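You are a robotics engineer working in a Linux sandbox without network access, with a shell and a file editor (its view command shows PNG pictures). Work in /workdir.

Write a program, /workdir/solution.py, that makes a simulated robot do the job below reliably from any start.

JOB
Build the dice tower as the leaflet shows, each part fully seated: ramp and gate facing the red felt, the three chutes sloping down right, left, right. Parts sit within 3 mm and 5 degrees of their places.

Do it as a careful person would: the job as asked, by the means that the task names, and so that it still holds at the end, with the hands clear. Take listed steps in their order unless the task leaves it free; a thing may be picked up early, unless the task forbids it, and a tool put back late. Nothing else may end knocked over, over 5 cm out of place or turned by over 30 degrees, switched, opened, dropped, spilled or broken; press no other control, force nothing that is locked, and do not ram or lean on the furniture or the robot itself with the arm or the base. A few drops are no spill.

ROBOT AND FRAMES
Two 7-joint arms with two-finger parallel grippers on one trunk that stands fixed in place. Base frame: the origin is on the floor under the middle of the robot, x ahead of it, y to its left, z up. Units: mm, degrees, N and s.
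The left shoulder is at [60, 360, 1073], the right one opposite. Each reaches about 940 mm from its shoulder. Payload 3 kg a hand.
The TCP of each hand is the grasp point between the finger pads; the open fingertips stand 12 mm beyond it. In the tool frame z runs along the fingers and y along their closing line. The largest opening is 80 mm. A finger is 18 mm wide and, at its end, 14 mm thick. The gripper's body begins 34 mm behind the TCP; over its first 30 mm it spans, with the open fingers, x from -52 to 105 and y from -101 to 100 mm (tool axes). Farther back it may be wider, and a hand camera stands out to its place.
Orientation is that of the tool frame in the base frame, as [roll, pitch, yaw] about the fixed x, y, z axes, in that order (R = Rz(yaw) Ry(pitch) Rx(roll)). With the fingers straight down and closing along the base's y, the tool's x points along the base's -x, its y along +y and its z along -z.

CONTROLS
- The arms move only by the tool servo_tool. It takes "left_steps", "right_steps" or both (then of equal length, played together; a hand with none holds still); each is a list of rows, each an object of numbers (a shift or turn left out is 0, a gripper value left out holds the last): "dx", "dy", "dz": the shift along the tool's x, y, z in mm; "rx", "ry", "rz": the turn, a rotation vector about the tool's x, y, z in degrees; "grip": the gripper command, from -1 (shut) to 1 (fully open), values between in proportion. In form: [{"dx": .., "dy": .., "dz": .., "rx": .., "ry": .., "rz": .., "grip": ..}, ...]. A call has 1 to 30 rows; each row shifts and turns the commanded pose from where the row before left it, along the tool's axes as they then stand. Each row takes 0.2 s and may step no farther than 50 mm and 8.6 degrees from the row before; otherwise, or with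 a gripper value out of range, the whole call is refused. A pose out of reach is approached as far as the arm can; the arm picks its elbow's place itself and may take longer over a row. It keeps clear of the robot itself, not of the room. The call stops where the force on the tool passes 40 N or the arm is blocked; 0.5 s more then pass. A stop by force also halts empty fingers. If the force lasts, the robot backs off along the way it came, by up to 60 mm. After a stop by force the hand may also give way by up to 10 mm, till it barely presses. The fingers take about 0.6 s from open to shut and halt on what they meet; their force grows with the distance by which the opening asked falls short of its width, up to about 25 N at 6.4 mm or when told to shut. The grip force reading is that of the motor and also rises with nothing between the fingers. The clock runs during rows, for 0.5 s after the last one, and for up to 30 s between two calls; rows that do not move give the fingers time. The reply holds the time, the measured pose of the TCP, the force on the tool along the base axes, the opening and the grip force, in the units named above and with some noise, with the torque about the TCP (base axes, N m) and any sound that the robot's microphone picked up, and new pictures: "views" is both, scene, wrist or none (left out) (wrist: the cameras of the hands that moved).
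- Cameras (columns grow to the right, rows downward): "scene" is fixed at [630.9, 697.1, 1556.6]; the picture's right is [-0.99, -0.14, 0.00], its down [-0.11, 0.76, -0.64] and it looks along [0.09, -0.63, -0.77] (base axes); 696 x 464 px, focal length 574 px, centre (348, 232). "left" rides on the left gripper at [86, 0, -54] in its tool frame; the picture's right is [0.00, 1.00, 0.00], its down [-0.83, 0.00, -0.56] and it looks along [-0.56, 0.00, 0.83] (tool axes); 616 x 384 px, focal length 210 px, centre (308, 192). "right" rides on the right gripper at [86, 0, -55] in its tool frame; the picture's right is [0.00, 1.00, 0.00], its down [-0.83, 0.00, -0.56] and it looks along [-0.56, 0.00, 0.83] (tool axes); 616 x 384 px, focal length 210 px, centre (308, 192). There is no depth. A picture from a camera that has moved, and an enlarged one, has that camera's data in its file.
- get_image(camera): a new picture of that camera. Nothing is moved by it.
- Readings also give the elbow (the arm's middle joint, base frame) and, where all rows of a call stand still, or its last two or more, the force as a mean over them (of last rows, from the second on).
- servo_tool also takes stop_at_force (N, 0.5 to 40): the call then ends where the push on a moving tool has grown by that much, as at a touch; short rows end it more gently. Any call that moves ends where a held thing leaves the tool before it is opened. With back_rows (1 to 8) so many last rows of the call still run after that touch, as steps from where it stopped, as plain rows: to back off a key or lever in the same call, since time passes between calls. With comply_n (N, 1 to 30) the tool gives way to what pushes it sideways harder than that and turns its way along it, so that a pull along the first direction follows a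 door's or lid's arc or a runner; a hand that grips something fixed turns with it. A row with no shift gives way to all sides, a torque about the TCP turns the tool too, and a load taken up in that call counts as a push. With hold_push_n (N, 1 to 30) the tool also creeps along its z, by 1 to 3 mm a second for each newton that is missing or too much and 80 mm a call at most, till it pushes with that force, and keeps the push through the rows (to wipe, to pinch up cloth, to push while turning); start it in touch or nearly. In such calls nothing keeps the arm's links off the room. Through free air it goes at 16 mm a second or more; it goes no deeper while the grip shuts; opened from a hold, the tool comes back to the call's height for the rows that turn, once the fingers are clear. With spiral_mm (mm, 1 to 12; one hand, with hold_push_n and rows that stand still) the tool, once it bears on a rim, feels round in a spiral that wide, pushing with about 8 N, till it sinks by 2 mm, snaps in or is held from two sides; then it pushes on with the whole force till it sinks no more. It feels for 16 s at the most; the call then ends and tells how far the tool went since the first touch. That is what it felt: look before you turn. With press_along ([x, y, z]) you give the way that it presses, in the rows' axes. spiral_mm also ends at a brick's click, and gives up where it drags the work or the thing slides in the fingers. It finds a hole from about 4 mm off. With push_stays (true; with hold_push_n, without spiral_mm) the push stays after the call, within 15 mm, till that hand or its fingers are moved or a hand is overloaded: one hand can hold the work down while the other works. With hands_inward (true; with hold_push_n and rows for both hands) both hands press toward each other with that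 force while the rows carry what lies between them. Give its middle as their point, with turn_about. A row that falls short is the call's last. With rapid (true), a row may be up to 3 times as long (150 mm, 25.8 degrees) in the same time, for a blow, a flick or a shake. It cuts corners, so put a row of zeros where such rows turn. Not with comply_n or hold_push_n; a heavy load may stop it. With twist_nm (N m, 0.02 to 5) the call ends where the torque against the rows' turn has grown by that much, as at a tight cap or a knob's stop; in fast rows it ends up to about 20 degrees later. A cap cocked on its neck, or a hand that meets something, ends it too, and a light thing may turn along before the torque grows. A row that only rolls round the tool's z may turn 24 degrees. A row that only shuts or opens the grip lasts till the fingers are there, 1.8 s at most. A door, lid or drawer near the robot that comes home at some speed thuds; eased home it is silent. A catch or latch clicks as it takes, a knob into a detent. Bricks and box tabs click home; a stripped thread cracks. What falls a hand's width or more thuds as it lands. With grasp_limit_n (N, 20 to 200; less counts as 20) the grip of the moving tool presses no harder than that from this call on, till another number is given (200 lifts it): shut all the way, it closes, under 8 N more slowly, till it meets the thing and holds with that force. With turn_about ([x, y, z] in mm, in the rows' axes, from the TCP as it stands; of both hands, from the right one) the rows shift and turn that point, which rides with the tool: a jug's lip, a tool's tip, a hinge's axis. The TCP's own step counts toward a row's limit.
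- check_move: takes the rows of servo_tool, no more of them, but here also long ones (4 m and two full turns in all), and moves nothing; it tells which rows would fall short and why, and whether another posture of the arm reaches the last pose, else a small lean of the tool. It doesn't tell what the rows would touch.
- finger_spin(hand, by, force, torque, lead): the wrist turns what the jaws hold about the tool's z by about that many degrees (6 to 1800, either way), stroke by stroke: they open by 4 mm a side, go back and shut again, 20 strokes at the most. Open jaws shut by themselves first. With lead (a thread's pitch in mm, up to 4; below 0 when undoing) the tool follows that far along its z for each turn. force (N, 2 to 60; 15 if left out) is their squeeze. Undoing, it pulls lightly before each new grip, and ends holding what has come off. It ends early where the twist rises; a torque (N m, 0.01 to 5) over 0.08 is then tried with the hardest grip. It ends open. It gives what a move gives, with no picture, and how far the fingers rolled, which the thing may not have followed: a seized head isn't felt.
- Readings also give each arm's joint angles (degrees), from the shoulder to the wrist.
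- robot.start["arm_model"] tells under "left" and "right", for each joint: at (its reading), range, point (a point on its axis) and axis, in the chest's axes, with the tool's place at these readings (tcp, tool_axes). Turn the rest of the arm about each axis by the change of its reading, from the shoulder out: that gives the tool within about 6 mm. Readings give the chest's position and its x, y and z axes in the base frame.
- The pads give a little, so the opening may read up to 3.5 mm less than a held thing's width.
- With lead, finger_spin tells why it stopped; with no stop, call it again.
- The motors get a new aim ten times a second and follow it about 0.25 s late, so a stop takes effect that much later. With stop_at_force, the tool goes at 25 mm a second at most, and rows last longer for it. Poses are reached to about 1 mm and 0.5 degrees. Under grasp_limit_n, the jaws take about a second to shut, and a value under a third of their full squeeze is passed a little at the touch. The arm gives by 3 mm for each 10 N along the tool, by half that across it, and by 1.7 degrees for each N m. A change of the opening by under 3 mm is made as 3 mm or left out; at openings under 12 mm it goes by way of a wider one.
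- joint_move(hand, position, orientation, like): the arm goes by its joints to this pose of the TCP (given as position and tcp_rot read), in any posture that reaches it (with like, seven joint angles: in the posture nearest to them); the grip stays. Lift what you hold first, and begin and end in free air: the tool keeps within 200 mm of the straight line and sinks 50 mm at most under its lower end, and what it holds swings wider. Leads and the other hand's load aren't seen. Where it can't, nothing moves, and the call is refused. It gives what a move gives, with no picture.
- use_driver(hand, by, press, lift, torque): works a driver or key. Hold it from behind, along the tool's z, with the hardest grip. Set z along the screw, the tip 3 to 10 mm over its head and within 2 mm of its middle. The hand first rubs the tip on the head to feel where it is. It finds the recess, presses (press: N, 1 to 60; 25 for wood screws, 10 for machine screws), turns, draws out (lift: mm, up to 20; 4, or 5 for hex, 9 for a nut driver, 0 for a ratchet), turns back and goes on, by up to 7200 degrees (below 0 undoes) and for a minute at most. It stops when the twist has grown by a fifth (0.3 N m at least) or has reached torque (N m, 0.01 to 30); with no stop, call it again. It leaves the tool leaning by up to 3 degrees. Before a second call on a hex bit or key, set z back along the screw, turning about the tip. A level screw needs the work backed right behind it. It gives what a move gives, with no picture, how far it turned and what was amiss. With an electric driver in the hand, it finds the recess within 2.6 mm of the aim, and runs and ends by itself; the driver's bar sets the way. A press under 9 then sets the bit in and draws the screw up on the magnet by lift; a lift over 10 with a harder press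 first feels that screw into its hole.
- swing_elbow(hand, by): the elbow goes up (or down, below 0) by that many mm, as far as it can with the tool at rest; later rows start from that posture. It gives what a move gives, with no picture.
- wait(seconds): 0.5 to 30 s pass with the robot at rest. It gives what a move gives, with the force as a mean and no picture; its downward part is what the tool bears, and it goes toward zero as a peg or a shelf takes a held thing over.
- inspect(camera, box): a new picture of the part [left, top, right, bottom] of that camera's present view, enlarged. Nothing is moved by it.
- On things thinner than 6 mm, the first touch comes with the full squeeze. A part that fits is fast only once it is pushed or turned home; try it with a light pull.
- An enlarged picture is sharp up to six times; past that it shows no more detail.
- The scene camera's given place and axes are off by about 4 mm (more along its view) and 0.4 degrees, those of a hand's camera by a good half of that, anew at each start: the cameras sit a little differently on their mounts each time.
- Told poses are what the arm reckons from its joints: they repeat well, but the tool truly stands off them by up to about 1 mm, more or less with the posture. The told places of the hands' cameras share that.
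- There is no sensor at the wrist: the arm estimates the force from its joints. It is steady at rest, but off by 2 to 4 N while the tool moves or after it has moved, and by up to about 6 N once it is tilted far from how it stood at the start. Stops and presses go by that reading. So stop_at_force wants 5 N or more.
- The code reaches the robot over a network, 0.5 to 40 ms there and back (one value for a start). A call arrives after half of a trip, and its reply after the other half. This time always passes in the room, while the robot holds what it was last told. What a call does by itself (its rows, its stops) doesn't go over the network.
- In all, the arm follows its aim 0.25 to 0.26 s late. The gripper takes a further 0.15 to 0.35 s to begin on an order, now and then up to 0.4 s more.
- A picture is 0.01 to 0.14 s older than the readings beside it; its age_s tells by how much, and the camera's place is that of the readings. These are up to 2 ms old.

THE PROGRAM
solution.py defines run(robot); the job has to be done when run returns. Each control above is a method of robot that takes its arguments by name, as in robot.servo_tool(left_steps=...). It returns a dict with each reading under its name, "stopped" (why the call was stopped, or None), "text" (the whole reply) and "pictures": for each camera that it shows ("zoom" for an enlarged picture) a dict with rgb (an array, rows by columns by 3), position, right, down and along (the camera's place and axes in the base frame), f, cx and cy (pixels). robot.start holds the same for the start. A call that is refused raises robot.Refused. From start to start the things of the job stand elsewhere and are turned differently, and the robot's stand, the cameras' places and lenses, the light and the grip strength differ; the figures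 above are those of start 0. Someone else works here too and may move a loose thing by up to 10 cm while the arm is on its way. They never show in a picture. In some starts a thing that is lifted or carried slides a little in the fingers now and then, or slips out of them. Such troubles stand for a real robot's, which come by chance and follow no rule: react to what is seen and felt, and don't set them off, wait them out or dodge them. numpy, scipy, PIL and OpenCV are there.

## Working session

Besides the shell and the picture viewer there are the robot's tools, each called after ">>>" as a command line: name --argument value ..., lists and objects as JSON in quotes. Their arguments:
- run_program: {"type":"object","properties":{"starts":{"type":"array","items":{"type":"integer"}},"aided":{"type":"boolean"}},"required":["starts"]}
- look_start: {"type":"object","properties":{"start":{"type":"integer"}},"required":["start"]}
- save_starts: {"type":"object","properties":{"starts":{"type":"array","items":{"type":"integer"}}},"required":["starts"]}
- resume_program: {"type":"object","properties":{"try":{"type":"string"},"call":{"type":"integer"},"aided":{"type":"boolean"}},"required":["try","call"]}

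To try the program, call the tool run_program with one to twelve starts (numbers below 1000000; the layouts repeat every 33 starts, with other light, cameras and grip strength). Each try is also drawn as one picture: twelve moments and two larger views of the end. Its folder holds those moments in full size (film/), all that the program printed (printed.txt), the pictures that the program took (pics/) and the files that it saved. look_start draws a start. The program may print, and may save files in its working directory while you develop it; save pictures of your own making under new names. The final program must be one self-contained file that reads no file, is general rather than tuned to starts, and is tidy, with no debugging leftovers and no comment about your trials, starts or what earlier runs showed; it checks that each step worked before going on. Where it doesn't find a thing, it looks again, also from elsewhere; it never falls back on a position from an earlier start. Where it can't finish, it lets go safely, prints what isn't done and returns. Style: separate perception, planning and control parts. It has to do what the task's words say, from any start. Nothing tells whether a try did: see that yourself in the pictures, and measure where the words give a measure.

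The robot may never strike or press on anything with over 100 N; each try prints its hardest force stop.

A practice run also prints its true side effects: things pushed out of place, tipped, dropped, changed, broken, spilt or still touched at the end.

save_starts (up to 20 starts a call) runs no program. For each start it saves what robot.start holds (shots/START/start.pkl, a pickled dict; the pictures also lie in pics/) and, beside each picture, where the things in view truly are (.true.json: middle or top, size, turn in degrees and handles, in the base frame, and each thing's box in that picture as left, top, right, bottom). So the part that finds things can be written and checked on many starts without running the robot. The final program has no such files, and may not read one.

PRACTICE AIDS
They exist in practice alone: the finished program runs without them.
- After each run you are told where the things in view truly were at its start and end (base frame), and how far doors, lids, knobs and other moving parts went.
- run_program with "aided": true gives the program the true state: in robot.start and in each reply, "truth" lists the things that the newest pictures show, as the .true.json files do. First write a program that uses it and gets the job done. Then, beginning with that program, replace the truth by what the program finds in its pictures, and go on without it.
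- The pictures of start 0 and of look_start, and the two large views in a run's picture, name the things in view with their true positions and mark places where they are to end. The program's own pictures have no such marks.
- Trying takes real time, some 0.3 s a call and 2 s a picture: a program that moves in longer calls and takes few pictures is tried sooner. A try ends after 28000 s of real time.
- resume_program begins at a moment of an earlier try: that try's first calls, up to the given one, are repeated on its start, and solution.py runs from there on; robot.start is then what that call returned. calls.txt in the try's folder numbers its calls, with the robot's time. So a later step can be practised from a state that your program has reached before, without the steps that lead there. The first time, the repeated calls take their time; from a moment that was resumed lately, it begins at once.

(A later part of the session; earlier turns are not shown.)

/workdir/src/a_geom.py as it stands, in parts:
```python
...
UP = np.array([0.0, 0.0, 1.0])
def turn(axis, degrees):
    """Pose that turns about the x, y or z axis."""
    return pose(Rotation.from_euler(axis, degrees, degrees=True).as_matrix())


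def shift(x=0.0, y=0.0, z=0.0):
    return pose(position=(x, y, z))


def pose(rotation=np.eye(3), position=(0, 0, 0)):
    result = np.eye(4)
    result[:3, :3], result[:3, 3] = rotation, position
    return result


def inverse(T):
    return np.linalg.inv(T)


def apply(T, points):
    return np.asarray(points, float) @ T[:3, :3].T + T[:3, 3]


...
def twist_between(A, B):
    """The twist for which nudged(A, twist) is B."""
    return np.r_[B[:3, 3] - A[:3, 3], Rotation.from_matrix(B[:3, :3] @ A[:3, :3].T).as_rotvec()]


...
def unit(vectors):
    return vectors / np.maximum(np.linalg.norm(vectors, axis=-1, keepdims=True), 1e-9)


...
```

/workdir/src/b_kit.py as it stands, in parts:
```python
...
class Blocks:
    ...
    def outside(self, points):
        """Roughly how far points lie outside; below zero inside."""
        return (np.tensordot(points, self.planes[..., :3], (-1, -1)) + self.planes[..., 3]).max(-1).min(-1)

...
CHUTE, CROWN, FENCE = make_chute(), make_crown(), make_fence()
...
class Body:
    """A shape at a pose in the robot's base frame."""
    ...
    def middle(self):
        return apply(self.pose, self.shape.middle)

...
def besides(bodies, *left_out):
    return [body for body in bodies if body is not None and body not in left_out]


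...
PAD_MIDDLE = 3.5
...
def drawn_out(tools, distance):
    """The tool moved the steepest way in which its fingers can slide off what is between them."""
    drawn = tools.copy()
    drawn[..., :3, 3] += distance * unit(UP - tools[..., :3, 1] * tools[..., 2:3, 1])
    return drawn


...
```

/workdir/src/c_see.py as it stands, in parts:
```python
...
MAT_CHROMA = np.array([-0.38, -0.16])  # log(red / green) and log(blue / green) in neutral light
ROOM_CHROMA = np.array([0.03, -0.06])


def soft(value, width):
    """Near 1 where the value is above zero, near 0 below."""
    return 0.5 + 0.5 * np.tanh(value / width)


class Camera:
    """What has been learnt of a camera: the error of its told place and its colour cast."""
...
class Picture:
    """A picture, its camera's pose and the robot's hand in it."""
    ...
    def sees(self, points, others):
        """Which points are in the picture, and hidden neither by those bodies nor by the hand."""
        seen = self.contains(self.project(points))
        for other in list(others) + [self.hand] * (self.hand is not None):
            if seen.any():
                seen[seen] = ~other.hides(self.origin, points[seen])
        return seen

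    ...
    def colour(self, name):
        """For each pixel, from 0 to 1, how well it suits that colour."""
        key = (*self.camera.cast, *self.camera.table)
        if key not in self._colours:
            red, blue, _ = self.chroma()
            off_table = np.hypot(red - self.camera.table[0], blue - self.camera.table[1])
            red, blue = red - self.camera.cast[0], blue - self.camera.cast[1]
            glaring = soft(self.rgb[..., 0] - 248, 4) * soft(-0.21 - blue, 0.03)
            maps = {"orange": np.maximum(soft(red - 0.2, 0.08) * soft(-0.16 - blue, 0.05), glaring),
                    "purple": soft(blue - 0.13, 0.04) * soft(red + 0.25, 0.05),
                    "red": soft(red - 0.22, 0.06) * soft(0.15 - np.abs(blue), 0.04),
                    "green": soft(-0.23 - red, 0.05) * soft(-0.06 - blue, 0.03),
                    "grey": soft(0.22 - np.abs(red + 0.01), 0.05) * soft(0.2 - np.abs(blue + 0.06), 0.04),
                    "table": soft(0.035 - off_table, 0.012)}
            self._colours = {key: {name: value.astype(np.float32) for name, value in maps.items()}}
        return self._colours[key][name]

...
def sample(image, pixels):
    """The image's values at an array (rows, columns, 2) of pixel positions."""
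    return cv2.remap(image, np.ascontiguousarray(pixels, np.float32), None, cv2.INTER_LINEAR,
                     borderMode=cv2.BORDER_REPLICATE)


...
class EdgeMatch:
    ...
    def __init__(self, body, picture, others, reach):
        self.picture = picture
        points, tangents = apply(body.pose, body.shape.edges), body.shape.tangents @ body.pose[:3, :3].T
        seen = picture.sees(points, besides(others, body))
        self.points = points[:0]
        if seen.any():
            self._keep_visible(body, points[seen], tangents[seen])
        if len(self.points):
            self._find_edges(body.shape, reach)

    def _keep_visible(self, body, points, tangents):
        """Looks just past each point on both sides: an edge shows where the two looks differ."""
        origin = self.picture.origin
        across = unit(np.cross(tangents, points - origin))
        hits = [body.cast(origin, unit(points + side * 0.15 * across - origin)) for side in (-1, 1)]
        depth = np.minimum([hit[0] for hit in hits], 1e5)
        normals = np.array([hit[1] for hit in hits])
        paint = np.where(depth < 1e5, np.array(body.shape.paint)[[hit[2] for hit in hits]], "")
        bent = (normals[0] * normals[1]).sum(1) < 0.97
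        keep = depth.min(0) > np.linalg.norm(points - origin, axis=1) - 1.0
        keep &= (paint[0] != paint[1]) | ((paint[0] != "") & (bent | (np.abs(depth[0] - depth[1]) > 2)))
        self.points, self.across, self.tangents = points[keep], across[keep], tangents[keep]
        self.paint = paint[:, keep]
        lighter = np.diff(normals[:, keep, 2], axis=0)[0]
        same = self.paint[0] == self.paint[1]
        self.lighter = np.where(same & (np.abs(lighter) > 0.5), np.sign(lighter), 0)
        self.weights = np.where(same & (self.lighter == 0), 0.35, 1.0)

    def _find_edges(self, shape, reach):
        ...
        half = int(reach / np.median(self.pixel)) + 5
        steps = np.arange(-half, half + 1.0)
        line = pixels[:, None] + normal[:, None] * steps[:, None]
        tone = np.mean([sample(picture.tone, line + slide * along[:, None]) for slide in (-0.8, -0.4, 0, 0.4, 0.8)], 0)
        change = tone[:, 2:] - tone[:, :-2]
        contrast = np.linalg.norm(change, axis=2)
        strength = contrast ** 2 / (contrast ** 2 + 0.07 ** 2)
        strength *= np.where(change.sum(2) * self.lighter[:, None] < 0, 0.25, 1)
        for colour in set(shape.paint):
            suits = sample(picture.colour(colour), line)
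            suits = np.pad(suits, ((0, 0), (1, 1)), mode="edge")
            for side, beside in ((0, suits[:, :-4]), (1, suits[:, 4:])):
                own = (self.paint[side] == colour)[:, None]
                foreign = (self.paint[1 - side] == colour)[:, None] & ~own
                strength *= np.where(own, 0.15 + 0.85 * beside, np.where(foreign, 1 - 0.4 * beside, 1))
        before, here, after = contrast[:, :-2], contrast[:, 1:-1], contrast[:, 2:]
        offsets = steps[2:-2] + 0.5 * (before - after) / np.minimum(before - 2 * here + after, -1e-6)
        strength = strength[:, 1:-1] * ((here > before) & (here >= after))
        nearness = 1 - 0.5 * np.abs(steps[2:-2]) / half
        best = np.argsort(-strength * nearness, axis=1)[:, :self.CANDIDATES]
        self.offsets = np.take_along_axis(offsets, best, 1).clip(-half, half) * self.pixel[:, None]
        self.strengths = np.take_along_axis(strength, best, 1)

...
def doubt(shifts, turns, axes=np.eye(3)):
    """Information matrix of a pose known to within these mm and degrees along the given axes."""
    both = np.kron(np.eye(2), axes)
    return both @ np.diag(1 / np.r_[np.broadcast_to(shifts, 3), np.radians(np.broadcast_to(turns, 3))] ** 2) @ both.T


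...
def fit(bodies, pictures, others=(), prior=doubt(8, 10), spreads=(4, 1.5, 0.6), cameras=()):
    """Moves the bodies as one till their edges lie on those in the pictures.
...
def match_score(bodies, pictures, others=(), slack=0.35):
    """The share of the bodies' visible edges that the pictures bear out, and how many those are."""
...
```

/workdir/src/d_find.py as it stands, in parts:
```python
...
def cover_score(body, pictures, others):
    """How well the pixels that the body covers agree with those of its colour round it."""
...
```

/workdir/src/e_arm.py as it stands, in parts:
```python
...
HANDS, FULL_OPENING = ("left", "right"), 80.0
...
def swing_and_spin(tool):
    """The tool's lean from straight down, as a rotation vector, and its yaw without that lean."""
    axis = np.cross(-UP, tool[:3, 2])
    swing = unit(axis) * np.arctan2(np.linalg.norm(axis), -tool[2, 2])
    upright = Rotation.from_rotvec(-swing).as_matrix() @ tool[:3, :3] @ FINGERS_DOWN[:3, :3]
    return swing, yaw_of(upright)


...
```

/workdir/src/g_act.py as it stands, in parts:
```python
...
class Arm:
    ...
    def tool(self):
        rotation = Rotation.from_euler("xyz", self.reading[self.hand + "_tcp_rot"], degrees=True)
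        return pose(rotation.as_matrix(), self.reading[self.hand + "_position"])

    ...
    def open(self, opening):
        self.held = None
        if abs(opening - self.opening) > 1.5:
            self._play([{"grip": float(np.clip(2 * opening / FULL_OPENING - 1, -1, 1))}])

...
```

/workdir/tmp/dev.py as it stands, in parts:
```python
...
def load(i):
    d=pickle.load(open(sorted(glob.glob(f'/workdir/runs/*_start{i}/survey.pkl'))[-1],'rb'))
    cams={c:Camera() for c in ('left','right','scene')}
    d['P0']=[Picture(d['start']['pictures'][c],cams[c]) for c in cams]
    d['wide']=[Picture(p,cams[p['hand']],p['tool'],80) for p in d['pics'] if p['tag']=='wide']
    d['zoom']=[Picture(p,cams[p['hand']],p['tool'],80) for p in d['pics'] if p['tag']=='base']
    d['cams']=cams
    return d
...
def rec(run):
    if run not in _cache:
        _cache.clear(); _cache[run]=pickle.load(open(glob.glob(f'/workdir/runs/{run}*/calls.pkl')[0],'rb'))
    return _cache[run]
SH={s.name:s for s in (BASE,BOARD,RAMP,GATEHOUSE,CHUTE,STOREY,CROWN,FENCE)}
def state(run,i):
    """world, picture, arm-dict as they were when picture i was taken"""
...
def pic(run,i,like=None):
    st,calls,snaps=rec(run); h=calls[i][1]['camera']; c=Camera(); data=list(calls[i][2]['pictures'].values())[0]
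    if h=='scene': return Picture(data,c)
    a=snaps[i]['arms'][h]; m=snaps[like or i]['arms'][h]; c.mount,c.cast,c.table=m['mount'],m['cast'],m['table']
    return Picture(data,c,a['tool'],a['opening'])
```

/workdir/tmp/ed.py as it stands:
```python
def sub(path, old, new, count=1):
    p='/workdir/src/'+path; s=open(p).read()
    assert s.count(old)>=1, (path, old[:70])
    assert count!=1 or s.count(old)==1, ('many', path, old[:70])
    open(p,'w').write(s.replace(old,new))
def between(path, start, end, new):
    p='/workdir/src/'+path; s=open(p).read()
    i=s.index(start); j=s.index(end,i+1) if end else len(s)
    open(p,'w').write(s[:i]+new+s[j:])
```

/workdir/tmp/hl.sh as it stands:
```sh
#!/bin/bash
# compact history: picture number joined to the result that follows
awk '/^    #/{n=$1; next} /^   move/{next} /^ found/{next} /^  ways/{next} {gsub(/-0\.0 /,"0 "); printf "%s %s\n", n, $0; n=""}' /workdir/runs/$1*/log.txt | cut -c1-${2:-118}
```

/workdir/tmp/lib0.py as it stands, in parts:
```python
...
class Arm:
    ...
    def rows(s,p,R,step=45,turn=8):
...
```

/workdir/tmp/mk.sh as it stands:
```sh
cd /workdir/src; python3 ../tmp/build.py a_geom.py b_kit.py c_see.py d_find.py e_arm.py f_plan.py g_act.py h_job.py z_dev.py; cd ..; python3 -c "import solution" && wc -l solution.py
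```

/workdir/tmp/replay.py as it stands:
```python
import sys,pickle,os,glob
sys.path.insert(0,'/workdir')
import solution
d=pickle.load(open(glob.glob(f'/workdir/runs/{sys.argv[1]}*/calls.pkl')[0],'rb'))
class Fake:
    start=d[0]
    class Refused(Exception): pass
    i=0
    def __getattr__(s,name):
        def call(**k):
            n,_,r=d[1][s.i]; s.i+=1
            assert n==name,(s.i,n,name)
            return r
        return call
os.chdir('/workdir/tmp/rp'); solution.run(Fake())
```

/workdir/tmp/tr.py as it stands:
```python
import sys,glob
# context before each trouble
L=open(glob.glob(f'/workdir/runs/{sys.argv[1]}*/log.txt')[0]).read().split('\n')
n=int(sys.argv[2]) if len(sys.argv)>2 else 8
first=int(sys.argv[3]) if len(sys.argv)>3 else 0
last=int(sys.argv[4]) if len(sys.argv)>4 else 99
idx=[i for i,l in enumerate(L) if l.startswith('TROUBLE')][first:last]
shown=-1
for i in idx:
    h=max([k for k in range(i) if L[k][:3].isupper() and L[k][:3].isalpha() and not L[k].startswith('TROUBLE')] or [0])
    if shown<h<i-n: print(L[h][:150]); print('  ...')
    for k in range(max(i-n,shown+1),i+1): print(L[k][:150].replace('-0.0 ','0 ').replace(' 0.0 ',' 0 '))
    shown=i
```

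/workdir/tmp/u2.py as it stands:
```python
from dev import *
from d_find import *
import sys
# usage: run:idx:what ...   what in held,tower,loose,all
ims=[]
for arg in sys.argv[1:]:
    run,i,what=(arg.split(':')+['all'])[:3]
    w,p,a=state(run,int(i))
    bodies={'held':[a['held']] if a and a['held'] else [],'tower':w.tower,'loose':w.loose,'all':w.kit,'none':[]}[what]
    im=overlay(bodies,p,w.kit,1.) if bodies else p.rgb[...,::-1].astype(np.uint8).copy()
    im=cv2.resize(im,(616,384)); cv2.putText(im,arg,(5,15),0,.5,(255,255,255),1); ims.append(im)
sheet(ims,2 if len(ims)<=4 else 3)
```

View /workdir/tmp/m.png

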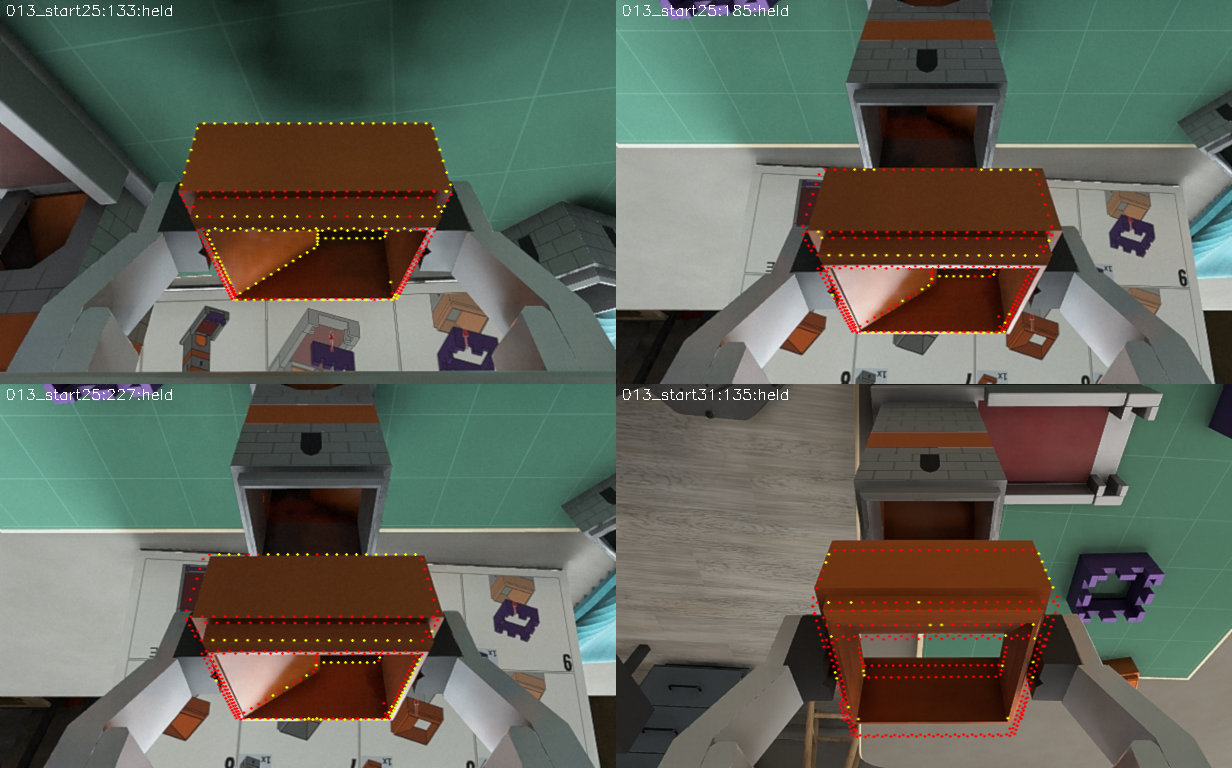

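```bash
cd /workdir; tmp/hl.sh 013_start1/ 2>/dev/null; awk '/^    #/{n=$1; next} /^   move/{next} /^ found/{next} /^  ways/{next} {gsub(/-0\.0 /,"0 "); printf "%s %s\n", n, $0; n=""}' runs/013_start1/log.txt | cut -c1-110 | grep -B2 "TROUBLE" | grep -v "^--\|elbow\|reset" | head -40; sed -i 's#runs/\$1\*/log.txt#runs/$1/log.txt#' tmp/hl.sh; sed -i "s#{sys.argv\[1\]}\*/#{sys.argv[1]}/#" tmp/tr.py tmp/replay.py; sed -i "s#{run}\*/calls#{run}/calls#" tmp/dev.py; echo; python3 tmp/tr.py 013_start23 4 0 6
```

```text
    shut 55.8 33.3 
#117   in hand 0.67 1 [0.14 1.36 0.08 -0.01 -0.07 -0.02]
 TROUBLE a part slipped out of the fingers
#169   in hand 0.54 29 [24.4 0.24 5.93 0.05 39.01 0.0]
#177   part 0.28 [-0.41 -1.59 1.87 0.33 0.12 0.61]
 TROUBLE the chute is not where it was
#285   in hand 0.65 11 [5.13 -0.33 6.17 -0.09 18.66 0.05]
   tower 0.61 [-0.34 -0.54 -0.01 0.02 0.11 0.05]
 TROUBLE the chute has shifted too far in the fingers
#288   in hand 0.7 2 [-2.22 -0.58 0.28 0.03 -13.71 -0.17]
#293   part 0.2 [-2.21 -1.29 -0.17 0.8 -1.31 -0.59]
 TROUBLE2 the chute is not where it was
    shut 55.8 32.9 
#327   in hand 0.45 29 [0.33 1.17 0.11 -0.6 -0.36 -0.06]
 TROUBLE the held chute can't be made out
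#331   in hand 0.56 29 [0.87 0.84 0.55 -0.67 -0.39 0.03]
#336   part 0.18 [-2.21 -0.9 -0.29 0.95 -1.55 -0.04]
 TROUBLE2 the chute is not where it was
#372   in hand 0.64 14 [2.45 0.85 -9.11 -0.06 -31.32 0.16]
#377   part 0.17 [-1.7 2.64 -0.24 -0.91 -0.46 -0.17]
 TROUBLE the chute is not where it was
#411   in hand 0.63 1 [0.28 -1.13 0.15 0.01 -0.1 0.05]
#416   part 0.22 [-0.09 -1.97 -0.79 0.96 -0.41 0.16]
 TROUBLE the chute is not where it was
    shut 55.8 33.5 
#447   in hand 0.51 29 [-0.12 1.14 -0.29 -0.09 -0.02 0.2]
 TROUBLE the arm was stopped: stopped in row 23 (left hand): the held thing left the tool; the commanded pose 
 TROUBLE2 a part slipped out of the fingers

CROWN crown [822.9 -158.8 761.5 y-168.4 l0.2] right final [0.0 -12.61 16.45] lean 10 10 yaw 12 2
  ...
  in hand 0.59 29 [0.08 0.03 -0.37 0.01 0.03 0.03]
   move r 21 [1.04 0.17 0.19 -0.02 0.08 -0.27]  [-1.1 0.2 1.5] 55.6 [29 56 8 48 -13 67 35]
    #166 inspect
  in hand 0.45 29 [18.0 0 9.8 -0.08 35.12 0.02]
TROUBLE the held crown can't be made out
   move r 6 [0.33 0.21 1.11 -0.12 -0.16 0.11]  [-2.5 -0.9 4.5] 55.6 [-12 49 34 105 -28 43 -114]
   move r 10 [-0.6 -0.6 -0.47 0 0.0 0.0]  [-0.9 0.3 -1.2] 75.6 [-15 44 37 107 -25 46 -115]
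    #174 inspect
  part 0.23 [-0.18 -1.09 0.56 -0.05 0.31 0.17]
TROUBLE2 the crown is not where it was
CROWN crown [622.9 -119.3 761.5 y150.2 l0.4] left final [0.0 -0.61 16.45] lean 10 10 yaw -120 2
  ...
   move l 8 [0.6 -0.1 -0.3 0.05 0.09 -0.02]  [0.7 -0.1 0.2] 55.6 [19 57 27 78 -16 48 -75]
    #206 inspect
  in hand 0.77 1 [-0.04 -1.53 -0.28 -0.01 -0.07 -0.03]
   move l 24 [-139.04 -170.46 -140.37 0.26 1.8 -110.65] stopped in row 4 (left hand): the held thing left the tool; the commanded pose is now the meas
TROUBLE a part slipped out of the fingers
FENCE fence [608.3 -134.5 750.7 y-180.0 l91.2] right final [0.0 -11.67 31.48] lean 26 65 yaw 90 -178
  ...
  in hand 0.94 1 [0.57 -0.97 -0.2 0.03 0.37 0.03]
   move r 97 [-99.96 -81.26 -55.24 -25.72 -10.89 58.32]  [1.1 0.9 3.4] 57.0 [74 42 -37 130 164 54 1]
   move r 20 [-84.06 -68.46 2.36 -22.48 -5.02 50.46]  [0.8 0.5 0.6] 57.0 [99 53 -59 129 164 44 30]
   move r 14 [-81.16 -66.66 2.66 -22.1 -4.2 49.66]  [0.6 1.3 1.2] 57.0 [103 58 -62 128 164 45 38]
TROUBLE the arm fell short
FENCE fence [610.2 -136.7 751.9 y-151.0 l88.7] right final [0.0 -11.67 31.48] lean 24 65 yaw 119 -178
  ...
  in hand 0.89 1 [-0.41 0.27 0.43 0.08 0.42 0.07]
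   move r 99 [-11.91 -114.12 3.19 -11.96 36.51 28.27]  [-1.2 2.2 -0.3] 57.0 [83 51 -53 114 89 27 118]
   move r 16 [-11.71 -112.92 3.29 -11.68 36.06 27.91]  [-1.3 1.4 0.0] 57.0 [85 53 -55 114 92 29 118]
   move r 16 [-12.11 -110.22 3.59 -11.39 35.28 26.96]  [-0.5 1.7 0.2] 57.0 [83 51 -52 114 91 25 118]
TROUBLE the arm fell short
   move r 9 [0.0 -0.1 -25.6 0 0 0.1]  [-0.2 1.4 0.4] 57.0 [83 50 -52 114 90 26 119]
   move r 49 [2.97 21.48 26.28 -10.47 12.82 -53.0] stopped in row 5 (right hand): the held thing left the tool; the commanded pose is now the measured
TROUBLE2 a part slipped out of the fingers
```

```bash
cd /workdir; python3 tmp/tr.py 013_start23 4 6 10;  tmp/hl.sh 013_start23 | grep "^ FENCE\|check_move" | cut -c1-120; cd tmp;  python3 u2.py 013_start1:416:loose 013_start1:327:held 013_start1:336:loose 013_start23:166:held 013_start23:174:loose 013_start25:349
```

```text
FENCE fence [609.2 -134.5 751.6 y-149.8 l90.0] right final [0.0 -11.67 31.48] lean 25 65 yaw 120 -178
  ...
  in hand 0.86 1 [-0.94 -0.5 0 0.29 0.62 -0.2]
   move r 98 [-11.88 -113.93 1.99 -10.95 36.74 27.77]  [-0.7 -1.2 -0.3] 57.0 [83 51 -53 114 90 28 119]
   move r 16 [-11.48 -110.93 1.99 -10.75 35.72 26.69]  [0.4 1.1 -0.8] 57.0 [81 49 -50 114 89 24 119]
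   move r 16 [-11.58 -107.83 1.59 -10.32 34.14 25.7]  [-1.4 0.2 0.2] 57.0 [82 51 -51 113 92 24 118]
TROUBLE the arm fell short
FENCE fence [610.8 -136.5 752.1 y-150.4 l88.9] right final [0.0 -11.67 31.48] lean 24 65 yaw 120 -178
  ...
  in hand 0.9 1 [-0.47 0 -0.56 0.08 0.57 0.03]
   move r 95 [-12.27 -113.68 2.18 -12.41 36.69 28.38]  [-1.2 1.4 -1.6] 57.0 [83 51 -53 114 89 28 118]
   move r 16 [-11.87 -112.58 2.48 -12.09 36.25 27.92]  [-2.3 1.2 2.6] 57.0 [84 52 -54 114 90 28 118]
   move r 16 [-12.47 -109.18 2.58 -11.87 35.23 26.84]  [-1.9 1.0 0.3] 57.0 [83 51 -52 113 90 25 119]
TROUBLE the arm fell short
FENCE fence [610.8 -136.3 752.4 y-151.1 l89.0] right final [0.0 -11.53 31.75] lean 29 60 yaw 119 -178
  ...
   move r 8 [-0.5 0.2 -1.1 0 0.0 0.0]  [-0.6 0.9 -0.6] 57.0 [18 38 -4 107 41 52 -136]
    #476 inspect
  in hand 0.93 1 [-1.05 -0.31 0.17 -0.21 1.04 0.12]
   move r 93 [-10.08 -104.98 2.14 74.85 39.08 -73.6] stopped in row 15 (right hand): the held thing left the tool; the commanded pose is now the measu
TROUBLE a part slipped out of the fingers
FENCE fence [660.1 -39.9 751.8 y177.7 l88.6] right final [0.0 -11.67 31.48] lean 24 65 yaw 88 -178
  ...
   move r 12 [0.0 -0.6 0.34 0 0.0 0.0]  [-0.4 1.2 2.2] 78.0 [87 57 -53 81 145 -23 93]
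   move r 47 [2.22 127.78 21.98 -48.68 -27.09 133.25]  [-1.0 0.9 0.1] 78.0 [69 41 -37 76 163 -33 100]
   move r 25 [1.52 122.78 24.28 -46.65 -28.81 130.63]  [-2.2 -0.3 2.8] 78.0 [69 40 -37 77 164 -33 102]
   move r 24 [0.42 118.18 23.58 -43.93 -30.48 128.04]  [-0.2 0.3 1.0] 78.0 [68 39 -36 78 164 -33 103]
TROUBLE the arm fell short
 FENCE fence [544.5 98.2 747.6 y-130.5 l96.3] right aside [0.0 -11.88 22.09] lean 10 15 yaw -34 90
 FENCE fence [608.3 -134.5 750.7 y-180.0 l91.2] right final [0.0 -11.67 31.48] lean 26 65 yaw 90 -178
 FENCE fence [610.2 -136.7 751.9 y-151.0 l88.7] right final [0.0 -11.67 31.48] lean 24 65 yaw 119 -178
 FENCE fence [622.1 -109.5 752.4 y139.3 l89.5] left aside [0.0 -12.0 16.0] lean 1 0 yaw -131 -60
 FENCE fence [609.2 -134.5 751.6 y-149.8 l90.0] right final [0.0 -11.67 31.48] lean 25 65 yaw 120 -178
 FENCE fence [610.8 -136.5 752.1 y-150.4 l88.9] right final [0.0 -11.67 31.48] lean 24 65 yaw 120 -178
 FENCE fence [610.8 -136.3 752.4 y-151.1 l89.0] right final [0.0 -11.53 31.75] lean 29 60 yaw 119 -178
 FENCE fence [660.1 -39.9 751.8 y177.7 l88.6] right final [0.0 -11.67 31.48] lean 24 65 yaw 88 -178
```

View /workdir/tmp/m.png

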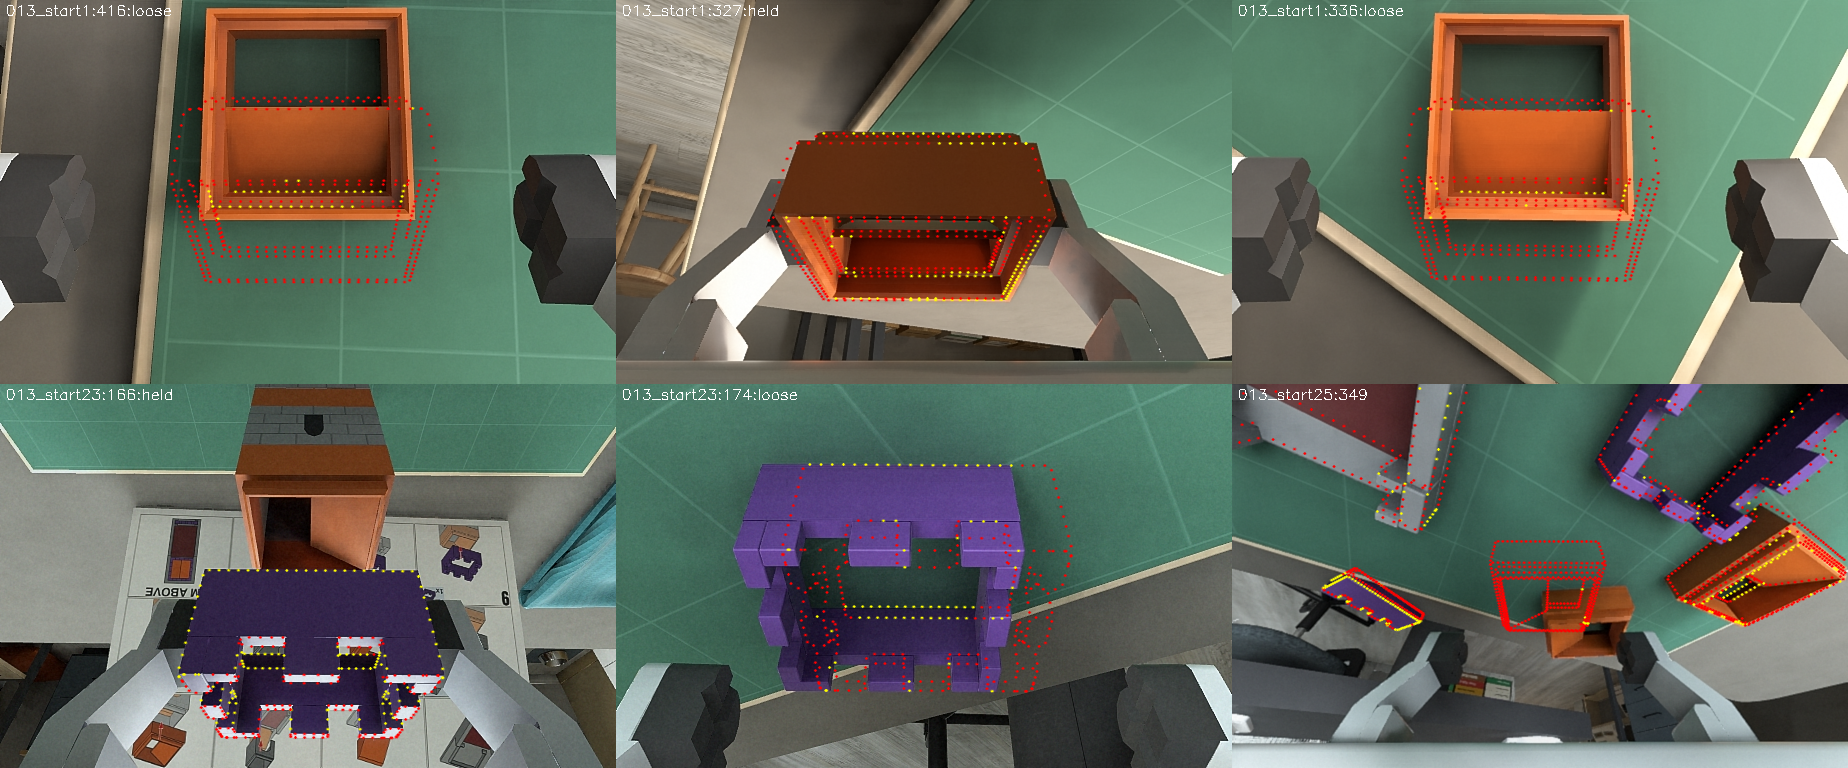

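```bash
cd /workdir; awk '/#39[0-9] |#40[0-9] /{f=1} /TROUBLE/{if(f&&g++>=0){print; exit}} f' runs/013_start1/log.txt | cut -c1-150 | tail -22; grep -n "^SECOND CHUTE\|^THIRD CHUTE\|^FIRST CHUTE" runs/013_start1/log.txt | cut -c1-150; sed -n '/#166/,/#174/p' runs/013_start23/log.txt | cut -c1-130; cd tmp; cat > u3.py <<'E'
from dev import *
for i in (411,416):
    w,p,a=state('013_start1',i)
    b=min(w.loose,key=lambda b:np.linalg.norm(b.middle-a['tool'][:3,3]))
    print(np.round(b.pose,2), apply(b.pose,b.shape.corners)[:,2].min(), w.board.top, w.base.pose[2,3]); print(np.round(a['tool'],2))
print(CHUTE.core.mean(0))
E
python3 u3.py
```

```text
stock 6 3 [830.4 158.8 759.7 y-92.5 l0.1]
   move l 15 [0.3 0.3 0.4 -0.1 0.1 -0.2]  [1.9 -0.6 0.7] 79.6 [-10 -31 -3 147 -1 64 -11]
THIRD CHUTE chute [722.6 -58.4 759.7 y-108.6 l179.8] right aside [0.61 0.0 9.55] lean 10 47 yaw 120 -90
   move r 21 [-0.46 0.89 -0.09 0.16 0.1 -0.15]  [-0.1 -1.4 0.2] 79.6 [8 54 20 79 -8 50 -95]
    #403 get_image
    #404 inspect
  part 0.63 [-0.69 0.24 0.8 -0.24 0.3 -0.09]
  ways [0.82 0.74 0.7 0.74] 0.09
   move r 13 [0.25 -0.69 0.2 -0.11 0.08 -0.08]  [0.2 -1.5 -0.4] 68.6 [9 59 19 77 -9 48 -95]
   shut 55.8 32.9 
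   move r 8 [-0.2 0.8 -0.3 0.0 0.0 0.0]  [0.7 -1.5 -2.6] 55.8 [8 55 20 78 -8 50 -95]
    #408 inspect
  in hand 0.58 29 [0.18 0.85 -0.07 -0.14 0.09 0.05]
   move r 59 [0.11 -0.17 -0.19 -0.0 -0.33 0.22]  [2.0 -2.8 -1.9] 55.8 [9 50 12 90 58 42 61]
    #411 inspect
  in hand 0.63 1 [0.28 -1.13 0.15 0.01 -0.1 0.05]
   move r 12 [-0.22 -0.28 -0.01 0.09 0.12 0.13]  [1.2 -2.0 -0.9] 55.8 [9 54 13 88 58 42 59]
   move r 6 [0.08 -0.18 2.59 0.09 0.05 -0.34]  [0.8 -2.8 3.5] 55.8 [9 54 13 88 59 41 59]
   move r 12 [-0.04 0.1 -2.96 0.0 0.0 0.0]  [0.9 -0.9 -0.9] 75.7 [9 47 12 91 58 43 63]
    #416 inspect
  part 0.22 [-0.09 -1.97 -0.79 0.96 -0.41 0.16]
TROUBLE the chute is not where it was
123:FIRST CHUTE chute [681.5 46.2 760.4 y-55.5 l0.5] left final [0.0 -1.2 16.29] lean 20 20 yaw -145 178
213:SECOND CHUTE chute [812.6 265.1 760.2 y93.4 l0.4] left aside [0.0 0.0 16.5] lean 0 0 yaw -87 0
259:SECOND CHUTE chute [728.9 315.3 760.2 y90.7 l0.3] left aside [0.0 0.0 16.5] lean 0 0 yaw 1 -90
279:SECOND CHUTE chute [728.2 335.3 760.6 y0.0 l0.2] left final [0.0 1.2 16.29] lean 20 20 yaw -90 -2
334:THIRD CHUTE chute [868.5 -58.9 759.9 y121.1 l0.7] right aside [0.0 1.75 19.03] lean 30 30 yaw 31 90
356:THIRD CHUTE chute [712.1 -40.8 760.5 y179.5 l0.3] left final [0.0 -1.2 16.29] lean 20 20 yaw -90 -3
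406:THIRD CHUTE chute [676.8 -61.2 759.9 y-81.9 l179.6] left aside [0.61 0.0 9.55] lean 10 47 yaw -61 90
451:THIRD CHUTE chute [729.9 -31.0 759.7 y72.8 l179.6] right aside [12.0 0.0 9.5] lean 0 57 yaw -150 120
493:THIRD CHUTE chute [722.6 -58.4 759.7 y-108.6 l179.8] right aside [0.61 0.0 9.55] lean 10 47 yaw 120 -90
534:THIRD CHUTE chute [712.6 -20.9 760.2 y69.7 l179.6] left aside [0.61 0.0 9.55] lean 10 47 yaw -90 90
572:THIRD CHUTE chute [710.3 -129.0 756.6 y69.4 l168.5] left aside [-13.75 0.0 9.97] lean 19 60 yaw -78 90
593:THIRD CHUTE chute [712.1 -40.9 777.3 y-90.4 l89.5] right aside [-14.68 0.0 18.25] lean 39 50 yaw 90 150
615:THIRD CHUTE chute [711.7 -40.1 761.2 y-29.9 l0.0] left final [0.0 -1.2 16.29] lean 20 20 yaw -120 177
    #166 inspect
  in hand 0.45 29 [18.0 -0.0 9.8 -0.08 35.12 0.02]
TROUBLE the held crown can't be made out
   move r 9 [-0.3 0.1 0.1 -0.0 0.0 -0.1]  [-0.6 0.2 -1.7] 55.6 [29 56 7 44 -12 71 34]
   move r 26 [1.41 -0.52 -0.29 0.17 0.05 0.25]  [-0.9 2.2 2.1] 55.6 [-14 45 37 106 -26 46 -116]
    #169 inspect
  in hand 0.76 1 [0.86 0.16 0.36 -0.18 0.02 -0.13]
   move r 12 [-0.17 -0.09 -0.19 0.03 0.1 0.01]  [-1.0 2.0 2.1] 55.6 [-13 48 35 105 -27 43 -114]
   move r 6 [0.33 0.21 1.11 -0.12 -0.16 0.11]  [-2.5 -0.9 4.5] 55.6 [-12 49 34 105 -28 43 -114]
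   move r 10 [-0.6 -0.6 -0.47 0.0 0.0 0.0]  [-0.9 0.3 -1.2] 75.6 [-15 44 37 107 -25 46 -115]
    #174 inspect
[[-1.0000e-02  1.0000e+00 -0.0000e+00  7.1211e+02]
 [ 5.5000e-01  0.0000e+00  8.4000e-01 -5.1110e+01]
 [ 8.4000e-01  1.0000e-02 -5.5000e-01  8.1475e+02]
 [ 0.0000e+00  0.0000e+00  0.0000e+00  1.0000e+00]] 781.3089548533659 747.6551730441287 748.8760292988694
[[-1.000e-02  1.000e+00  0.000e+00  7.114e+02]
 [ 6.900e-01  0.000e+00  7.300e-01 -4.260e+01]
 [ 7.300e-01  0.000e+00 -6.900e-01  8.106e+02]
 [ 0.000e+00  0.000e+00  0.000e+00  1.000e+00]]
[[ 0.0000e+00  1.0000e+00  0.0000e+00  7.1202e+02]
 [ 5.5000e-01 -1.0000e-02  8.4000e-01 -5.1120e+01]
 [ 8.4000e-01 -0.0000e+00 -5.5000e-01  7.8202e+02]
 [ 0.0000e+00  0.0000e+00  0.0000e+00  1.0000e+00]] 748.7086759235061 747.6551730441287 748.8760292988694
[[ 0.000e+00  1.000e+00  0.000e+00  7.126e+02]
 [ 6.800e-01 -0.000e+00  7.300e-01 -4.290e+01]
 [ 7.300e-01 -0.000e+00 -6.800e-01  8.345e+02]
 [ 0.000e+00  0.000e+00  0.000e+00  1.000e+00]]
[-7.18992487 -0.7523513  12.43795745]
```

```bash
cd /workdir/tmp; cat > mkhand.py <<'E'
from dev import *
import os
out=[]
for run in sys.argv[2:]:
    st,calls,snaps=rec(run); first=None; n=0
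    prev=None
    for i in sorted(snaps):
        h=calls[i][1]['camera']
        if h=='scene' or snaps[i]['arms'][h]['held'] is None: first=None; continue
        w,p,a=state(run,i)
        if first is None: first=a['grasp']; n=0
        n+=1
        if n>3: continue
        data=list(calls[i][2]['pictures'].values())[0]
        out.append(dict(tag=f'{run}:{i}',data=data,tool=a['tool'],opening=a['opening'],mount=a['mount'],cast=a['cast'],table=a['table'],name=a['held'].shape.name,pose=a['tool']@inverse(first),tower=[(b.shape.name,b.pose) for b in w.tower]))
print(len(out)); pickle.dump(out,open(sys.argv[1],'wb'))
E
python3 mkhand.py hand.pkl 011_start3 012_start3 013_start0 013_start1 013_start23 013_start25 013_start31 013_start11; ls -la hand.pkl; df -h /workdir | tail -1; du -sh /workdir/runs
cat >> dev.py <<'E'
def unpack(d):
    c=Camera(); c.mount,c.cast,c.table=d['mount'],d['cast'],d['table']
    return Body(SH[d['name']],d['pose'].copy()),Picture(d['data'],c,d['tool'],d['opening']),[Body(SH[n],p) for n,p in d['tower']]
E
python3 - <<'E'
from ed import *
between('c_see.py','''        seen = picture.sees(points, besides(others, body))
        self.points''','''        if seen.any():
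            self._keep''','''        seen = picture.sees(points, besides(others, body))
        for other in besides(others, body):
            if other.middle[2] > body.middle[2] and np.linalg.norm(other.middle - body.middle) < 55:
                seen &= other.shape.outside(apply(inverse(other.pose), points + UP)) > 0.8
        self.points = points[:0]
''')
sub('c_see.py','''        self.weights = np.where(same & (self.lighter == 0), 0.35, 1.0)
''','''        self.upward = normals[:, keep, 2] > 0.7
        length = np.linalg.norm(np.cross(self.tangents, unit(self.points - origin)), axis=1)
        self.weights = length * np.where(same & (self.lighter == 0), 0.35, 1.0)
''')
between('c_see.py','''        for colour in set(shape.paint):''','''        before, here, after''','''        pale = np.pad(sample(picture.colour("pale"), line), ((0, 0), (1, 1)), mode="edge")
        for colour in set(shape.paint):
            suits = np.pad(sample(picture.colour(colour), line), ((0, 0), (1, 1)), mode="edge")
            for side, beside in ((0, np.s_[:, :-4]), (1, np.s_[:, 4:])):
                own = (self.paint[side] == colour)[:, None]
                foreign = (self.paint[1 - side] == colour)[:, None] & ~own
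                shining = np.maximum(suits[beside], GLARE[0] * pale[beside] * self.upward[side][:, None])
                strength *= np.where(own, 0.15 + 0.85 * shining, np.where(foreign, 1 - 0.4 * suits[beside], 1))
''')
sub('c_see.py','''                    "table": soft(0.035 - off_table, 0.012)}''','''                    "table": soft(0.035 - off_table, 0.012),
                    "pale": soft(self.rgb.min(2) - 105, 25) * soft(red + 0.1, 0.05)}''')
sub('c_see.py','''ROOM_CHROMA = np.array([0.03, -0.06])
''','''ROOM_CHROMA = np.array([0.03, -0.06])
GLARE = [0.8]
''')
E
cat > u4.py <<'E'
from dev import *
from d_find import *
D=pickle.load(open('hand.pkl','rb'))
part=int(sys.argv[1]); res=[]
for k,d in list(enumerate(D))[part::2]:
    body,p,tower=unpack(d); tool=p.tool; believed=body.pose
    pads=tool@shift(z=PAD_MIDDLE); down=tool[:3,3]-drawn_out(tool,1)[:3,3]; rows=[]
    for n,(swing,slide) in enumerate([(0,0)]+list(itertools.product((0,-14,14,-28,28),(0,7,14,21)))):
        body.pose=pads@turn('y',swing)@inverse(pads)@shift(*slide*down)@believed
        fit([body],[p],tower,doubt((5,1.5,5),(.6,9,.6),tool[:3,:3]),(4,2,1,.4) if n else (3,1,.4))
        sh,cnt=match_score([body],[p],tower,.5)
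        tw=twist_between(inverse(tool)@believed,inverse(tool)@body.pose)
        dm=(body.middle-apply(believed,body.shape.middle))@tool[:3,:3]
        rows.append([sh,cnt,cover_score(body,[p],tower),dm[0],dm[2],np.degrees(tw[4])])
    res.append((k,d['tag'],d['name'],np.array(rows)))
pickle.dump(res,open(f'u4_{part}.pkl','wb'))
E
export OMP_NUM_THREADS=1 OPENBLAS_NUM_THREADS=1; time (python3 u4.py 0 & python3 u4.py 1; wait)
```

```text
257
-rw-r--r-- 1 agent agent 182853782 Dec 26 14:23 hand.pkl
/dev/vda        252G  4.0G   78G   5% /
1.4G	/workdir/runs
real	1m47.095s
user	3m29.219s
sys	0m0.707s
```

```bash
cd /workdir/tmp; cat > u5.py <<'E'
import pickle,numpy as np
R=sorted(pickle.load(open('u4_0.pkl','rb'))+pickle.load(open('u4_1.pkl','rb')),key=lambda r:r[0])
M={'share':lambda r:r[:,0],'total':lambda r:(r[:,0]-.25)*r[:,1]/r[:,1].mean(),'cover':lambda r:r[:,2],
   'share+cover':lambda r:r[:,0]+r[:,2],'total+cover':lambda r:(r[:,0]-.25)*r[:,1]/r[:,1].mean()+r[:,2]}
for name,f in M.items():
    mar=[];moved=[]
    for k,tag,shape,r in R:
        s=f(r); b=s.argmax(); far=(np.hypot(r[:,3]-r[b,3],r[:,4]-r[b,4])>2.5)|(abs(r[:,5]-r[b,5])>4)
        mar.append(s[b]-s[far].max() if far.any() else .5)
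        if np.hypot(r[b,3],r[b,4])>3 or abs(r[b,5])>4: moved.append((k,tag[4:],shape,*r[b,[0,2]].round(2),*r[b,3:].round(0),round(mar[-1],2)))
    print(name,np.percentile(mar,[1,5,10,25,50]).round(2),len(moved))
    if name in('total+cover',):
        for m in moved: print('   ',*m)
sh=np.array([r[(M['total+cover'](r)).argmax(),0] for _,_,_,r in R]); print(np.percentile(sh,[0,1,5,25,50,90]).round(2))
print([(R[i][0],R[i][1][4:],R[i][2],sh[i].round(2)) for i in np.argsort(sh)[:8]])
E
python3 u5.py | sed 's/np.float64//g'
```

```text
share [0.01 0.05 0.08 0.17 0.24] 22
total [0.05 0.1  0.13 0.2  0.28] 10
cover [0.   0.   0.01 0.02 0.04] 56
share+cover [0.02 0.08 0.13 0.21 0.31] 22
total+cover [0.05 0.1  0.13 0.24 0.34] 9
    5 start3:86 storey 0.83 0.95 1.0 19.0 0.0 0.5
    6 start3:89 storey 0.78 0.95 1.0 19.0 0.0 0.36
    81 start1:288 chute 0.88 1.0 2.0 5.0 2.0 0.57
    91 start1:500 chute 0.85 0.98 11.0 12.0 -0.0 0.53
    92 start1:504 chute 0.51 0.92 7.0 15.0 17.0 0.48
    207 start31:74 chute 0.68 0.99 0.0 10.0 1.0 0.44
    208 start31:76 chute 0.7 0.99 0.0 10.0 1.0 0.46
    213 start31:135 chute 0.62 0.98 0.0 3.0 -1.0 0.13
    214 start31:137 chute 0.66 0.96 0.0 3.0 -1.0 0.36
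[0.49 0.53 0.61 0.68 0.76 0.9 ]
[(82, 'start1:327', 'chute', (0.49)), (92, 'start1:504', 'chute', (0.51)), (84, 'start1:369', 'chute', (0.53)), (57, 'start1:76', 'gatehouse', (0.54)), (88, 'start1:447', 'chute', (0.56)), (191, 'start25:597', 'chute', (0.6)), (65, 'start1:151', 'storey', (0.6)), (239, 'start11:126', 'storey', (0.61))]
```

```bash
cd /workdir/tmp; cat > u6.py <<'E'
from dev import *
from e_arm import *
for run in ('013_start1','013_start31','012_start3'):
  st,calls,snaps=rec(run)
  for hand in HANDS:
    A=[];B=[];T=[]
    for i in snaps:
        if calls[i][1]['camera']!=hand: continue
        p=pic(run,i); t=p.tool
        A.append(np.c_[t[:3,:3],np.eye(3)]); B.append(p.told[:3,3]-t[:3,3]); T.append(t)
    A=np.array(A);B=np.array(B)
    x=np.linalg.lstsq(A[:,:,:3].reshape(-1,3),B.ravel(),rcond=None)[0]; r0=(A[:,:,:3]@x-B)
    y=np.linalg.lstsq(A.reshape(-1,6),B.ravel(),rcond=None)[0]; r1=A@y-B
    print(run,hand,len(B),x.round(2),r0.std(0).round(2),'|',y.round(2),r1.std(0).round(2))
    if run=='013_start1' and hand=='left':
        for k in range(0,40,3): print('   ',T[k][:3,3].round(),round(swing_and_spin(T[k])[1]),r0[k].round(2))
E
python3 u6.py; python3 u2.py 013_start1:504:held 013_start1:369:held 013_start1:76:held 013_start1:151:held
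```

```text
013_start1 left 134 [ 85.46   0.38 -53.99] [0.26 0.35 0.18] | [ 8.562e+01  0.000e+00 -5.459e+01  1.080e+00  6.000e-02 -4.600e-01] [0.14 0.18 0.17]
    [736. 354. 964.] 0 [-1.12  0.41 -0.14]
    [818. 395. 945.] -90 [-0.52 -0.25 -0.11]
    [756. 164. 929.] 0 [-0.83  0.25 -0.07]
    [707. 357. 813.] 69 [-1.59  0.33  0.01]
    [886. 157. 786.] 177 [-1.18 -0.45 -0.29]
    [736. -45. 840.] -90 [-0.6  -0.64 -0.06]
    [863. 158. 828.] -2 [-0.59  0.48 -0.1 ]
    [863. 158. 842.] -3 [-0.72  0.35 -0.16]
    [682.  46. 799.] -145 [-0.64 -0.17 -0.22]
    [876. 156. 861.] 178 [-1.02 -0.43 -0.23]
    [798. 452. 802.] -111 [-0.74 -0.45 -0.12]
    [888. 280. 951.] -170 [-0.83 -0.45  0.15]
    [818. 338. 819.] -52 [-0.23  0.1   0.19]
    [877. 157. 853.] -2 [-0.51  0.43 -0.11]
013_start1 right 55 [ 85.81   0.17 -55.22] [0.21 0.24 0.17] | [ 8.566e+01  2.000e-02 -5.458e+01 -3.700e-01 -2.100e-01  6.500e-01] [0.14 0.14 0.15]
013_start31 left 55 [ 85.75   0.22 -54.3 ] [0.2  0.22 0.17] | [ 8.561e+01  3.000e-02 -5.457e+01  5.200e-01  3.600e-01 -2.600e-01] [0.11 0.15 0.16]
013_start31 right 46 [ 8.577e+01  8.000e-02 -5.497e+01] [0.2  0.15 0.18] | [ 8.563e+01  4.000e-02 -5.452e+01 -1.700e-01 -2.300e-01  4.700e-01] [0.18 0.12 0.18]
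012_start3 left 48 [ 85.4   -0.23 -54.26] [0.29 0.22 0.15] | [ 8.565e+01  2.000e-02 -5.492e+01  3.000e-02 -6.100e-01 -6.700e-01] [0.14 0.15 0.14]
012_start3 right 27 [ 8.577e+01 -8.000e-02 -5.503e+01] [0.16 0.18 0.14] | [ 8.586e+01  4.000e-02 -5.496e+01 -1.800e-01  2.600e-01  2.000e-02] [0.13 0.14 0.14]
```

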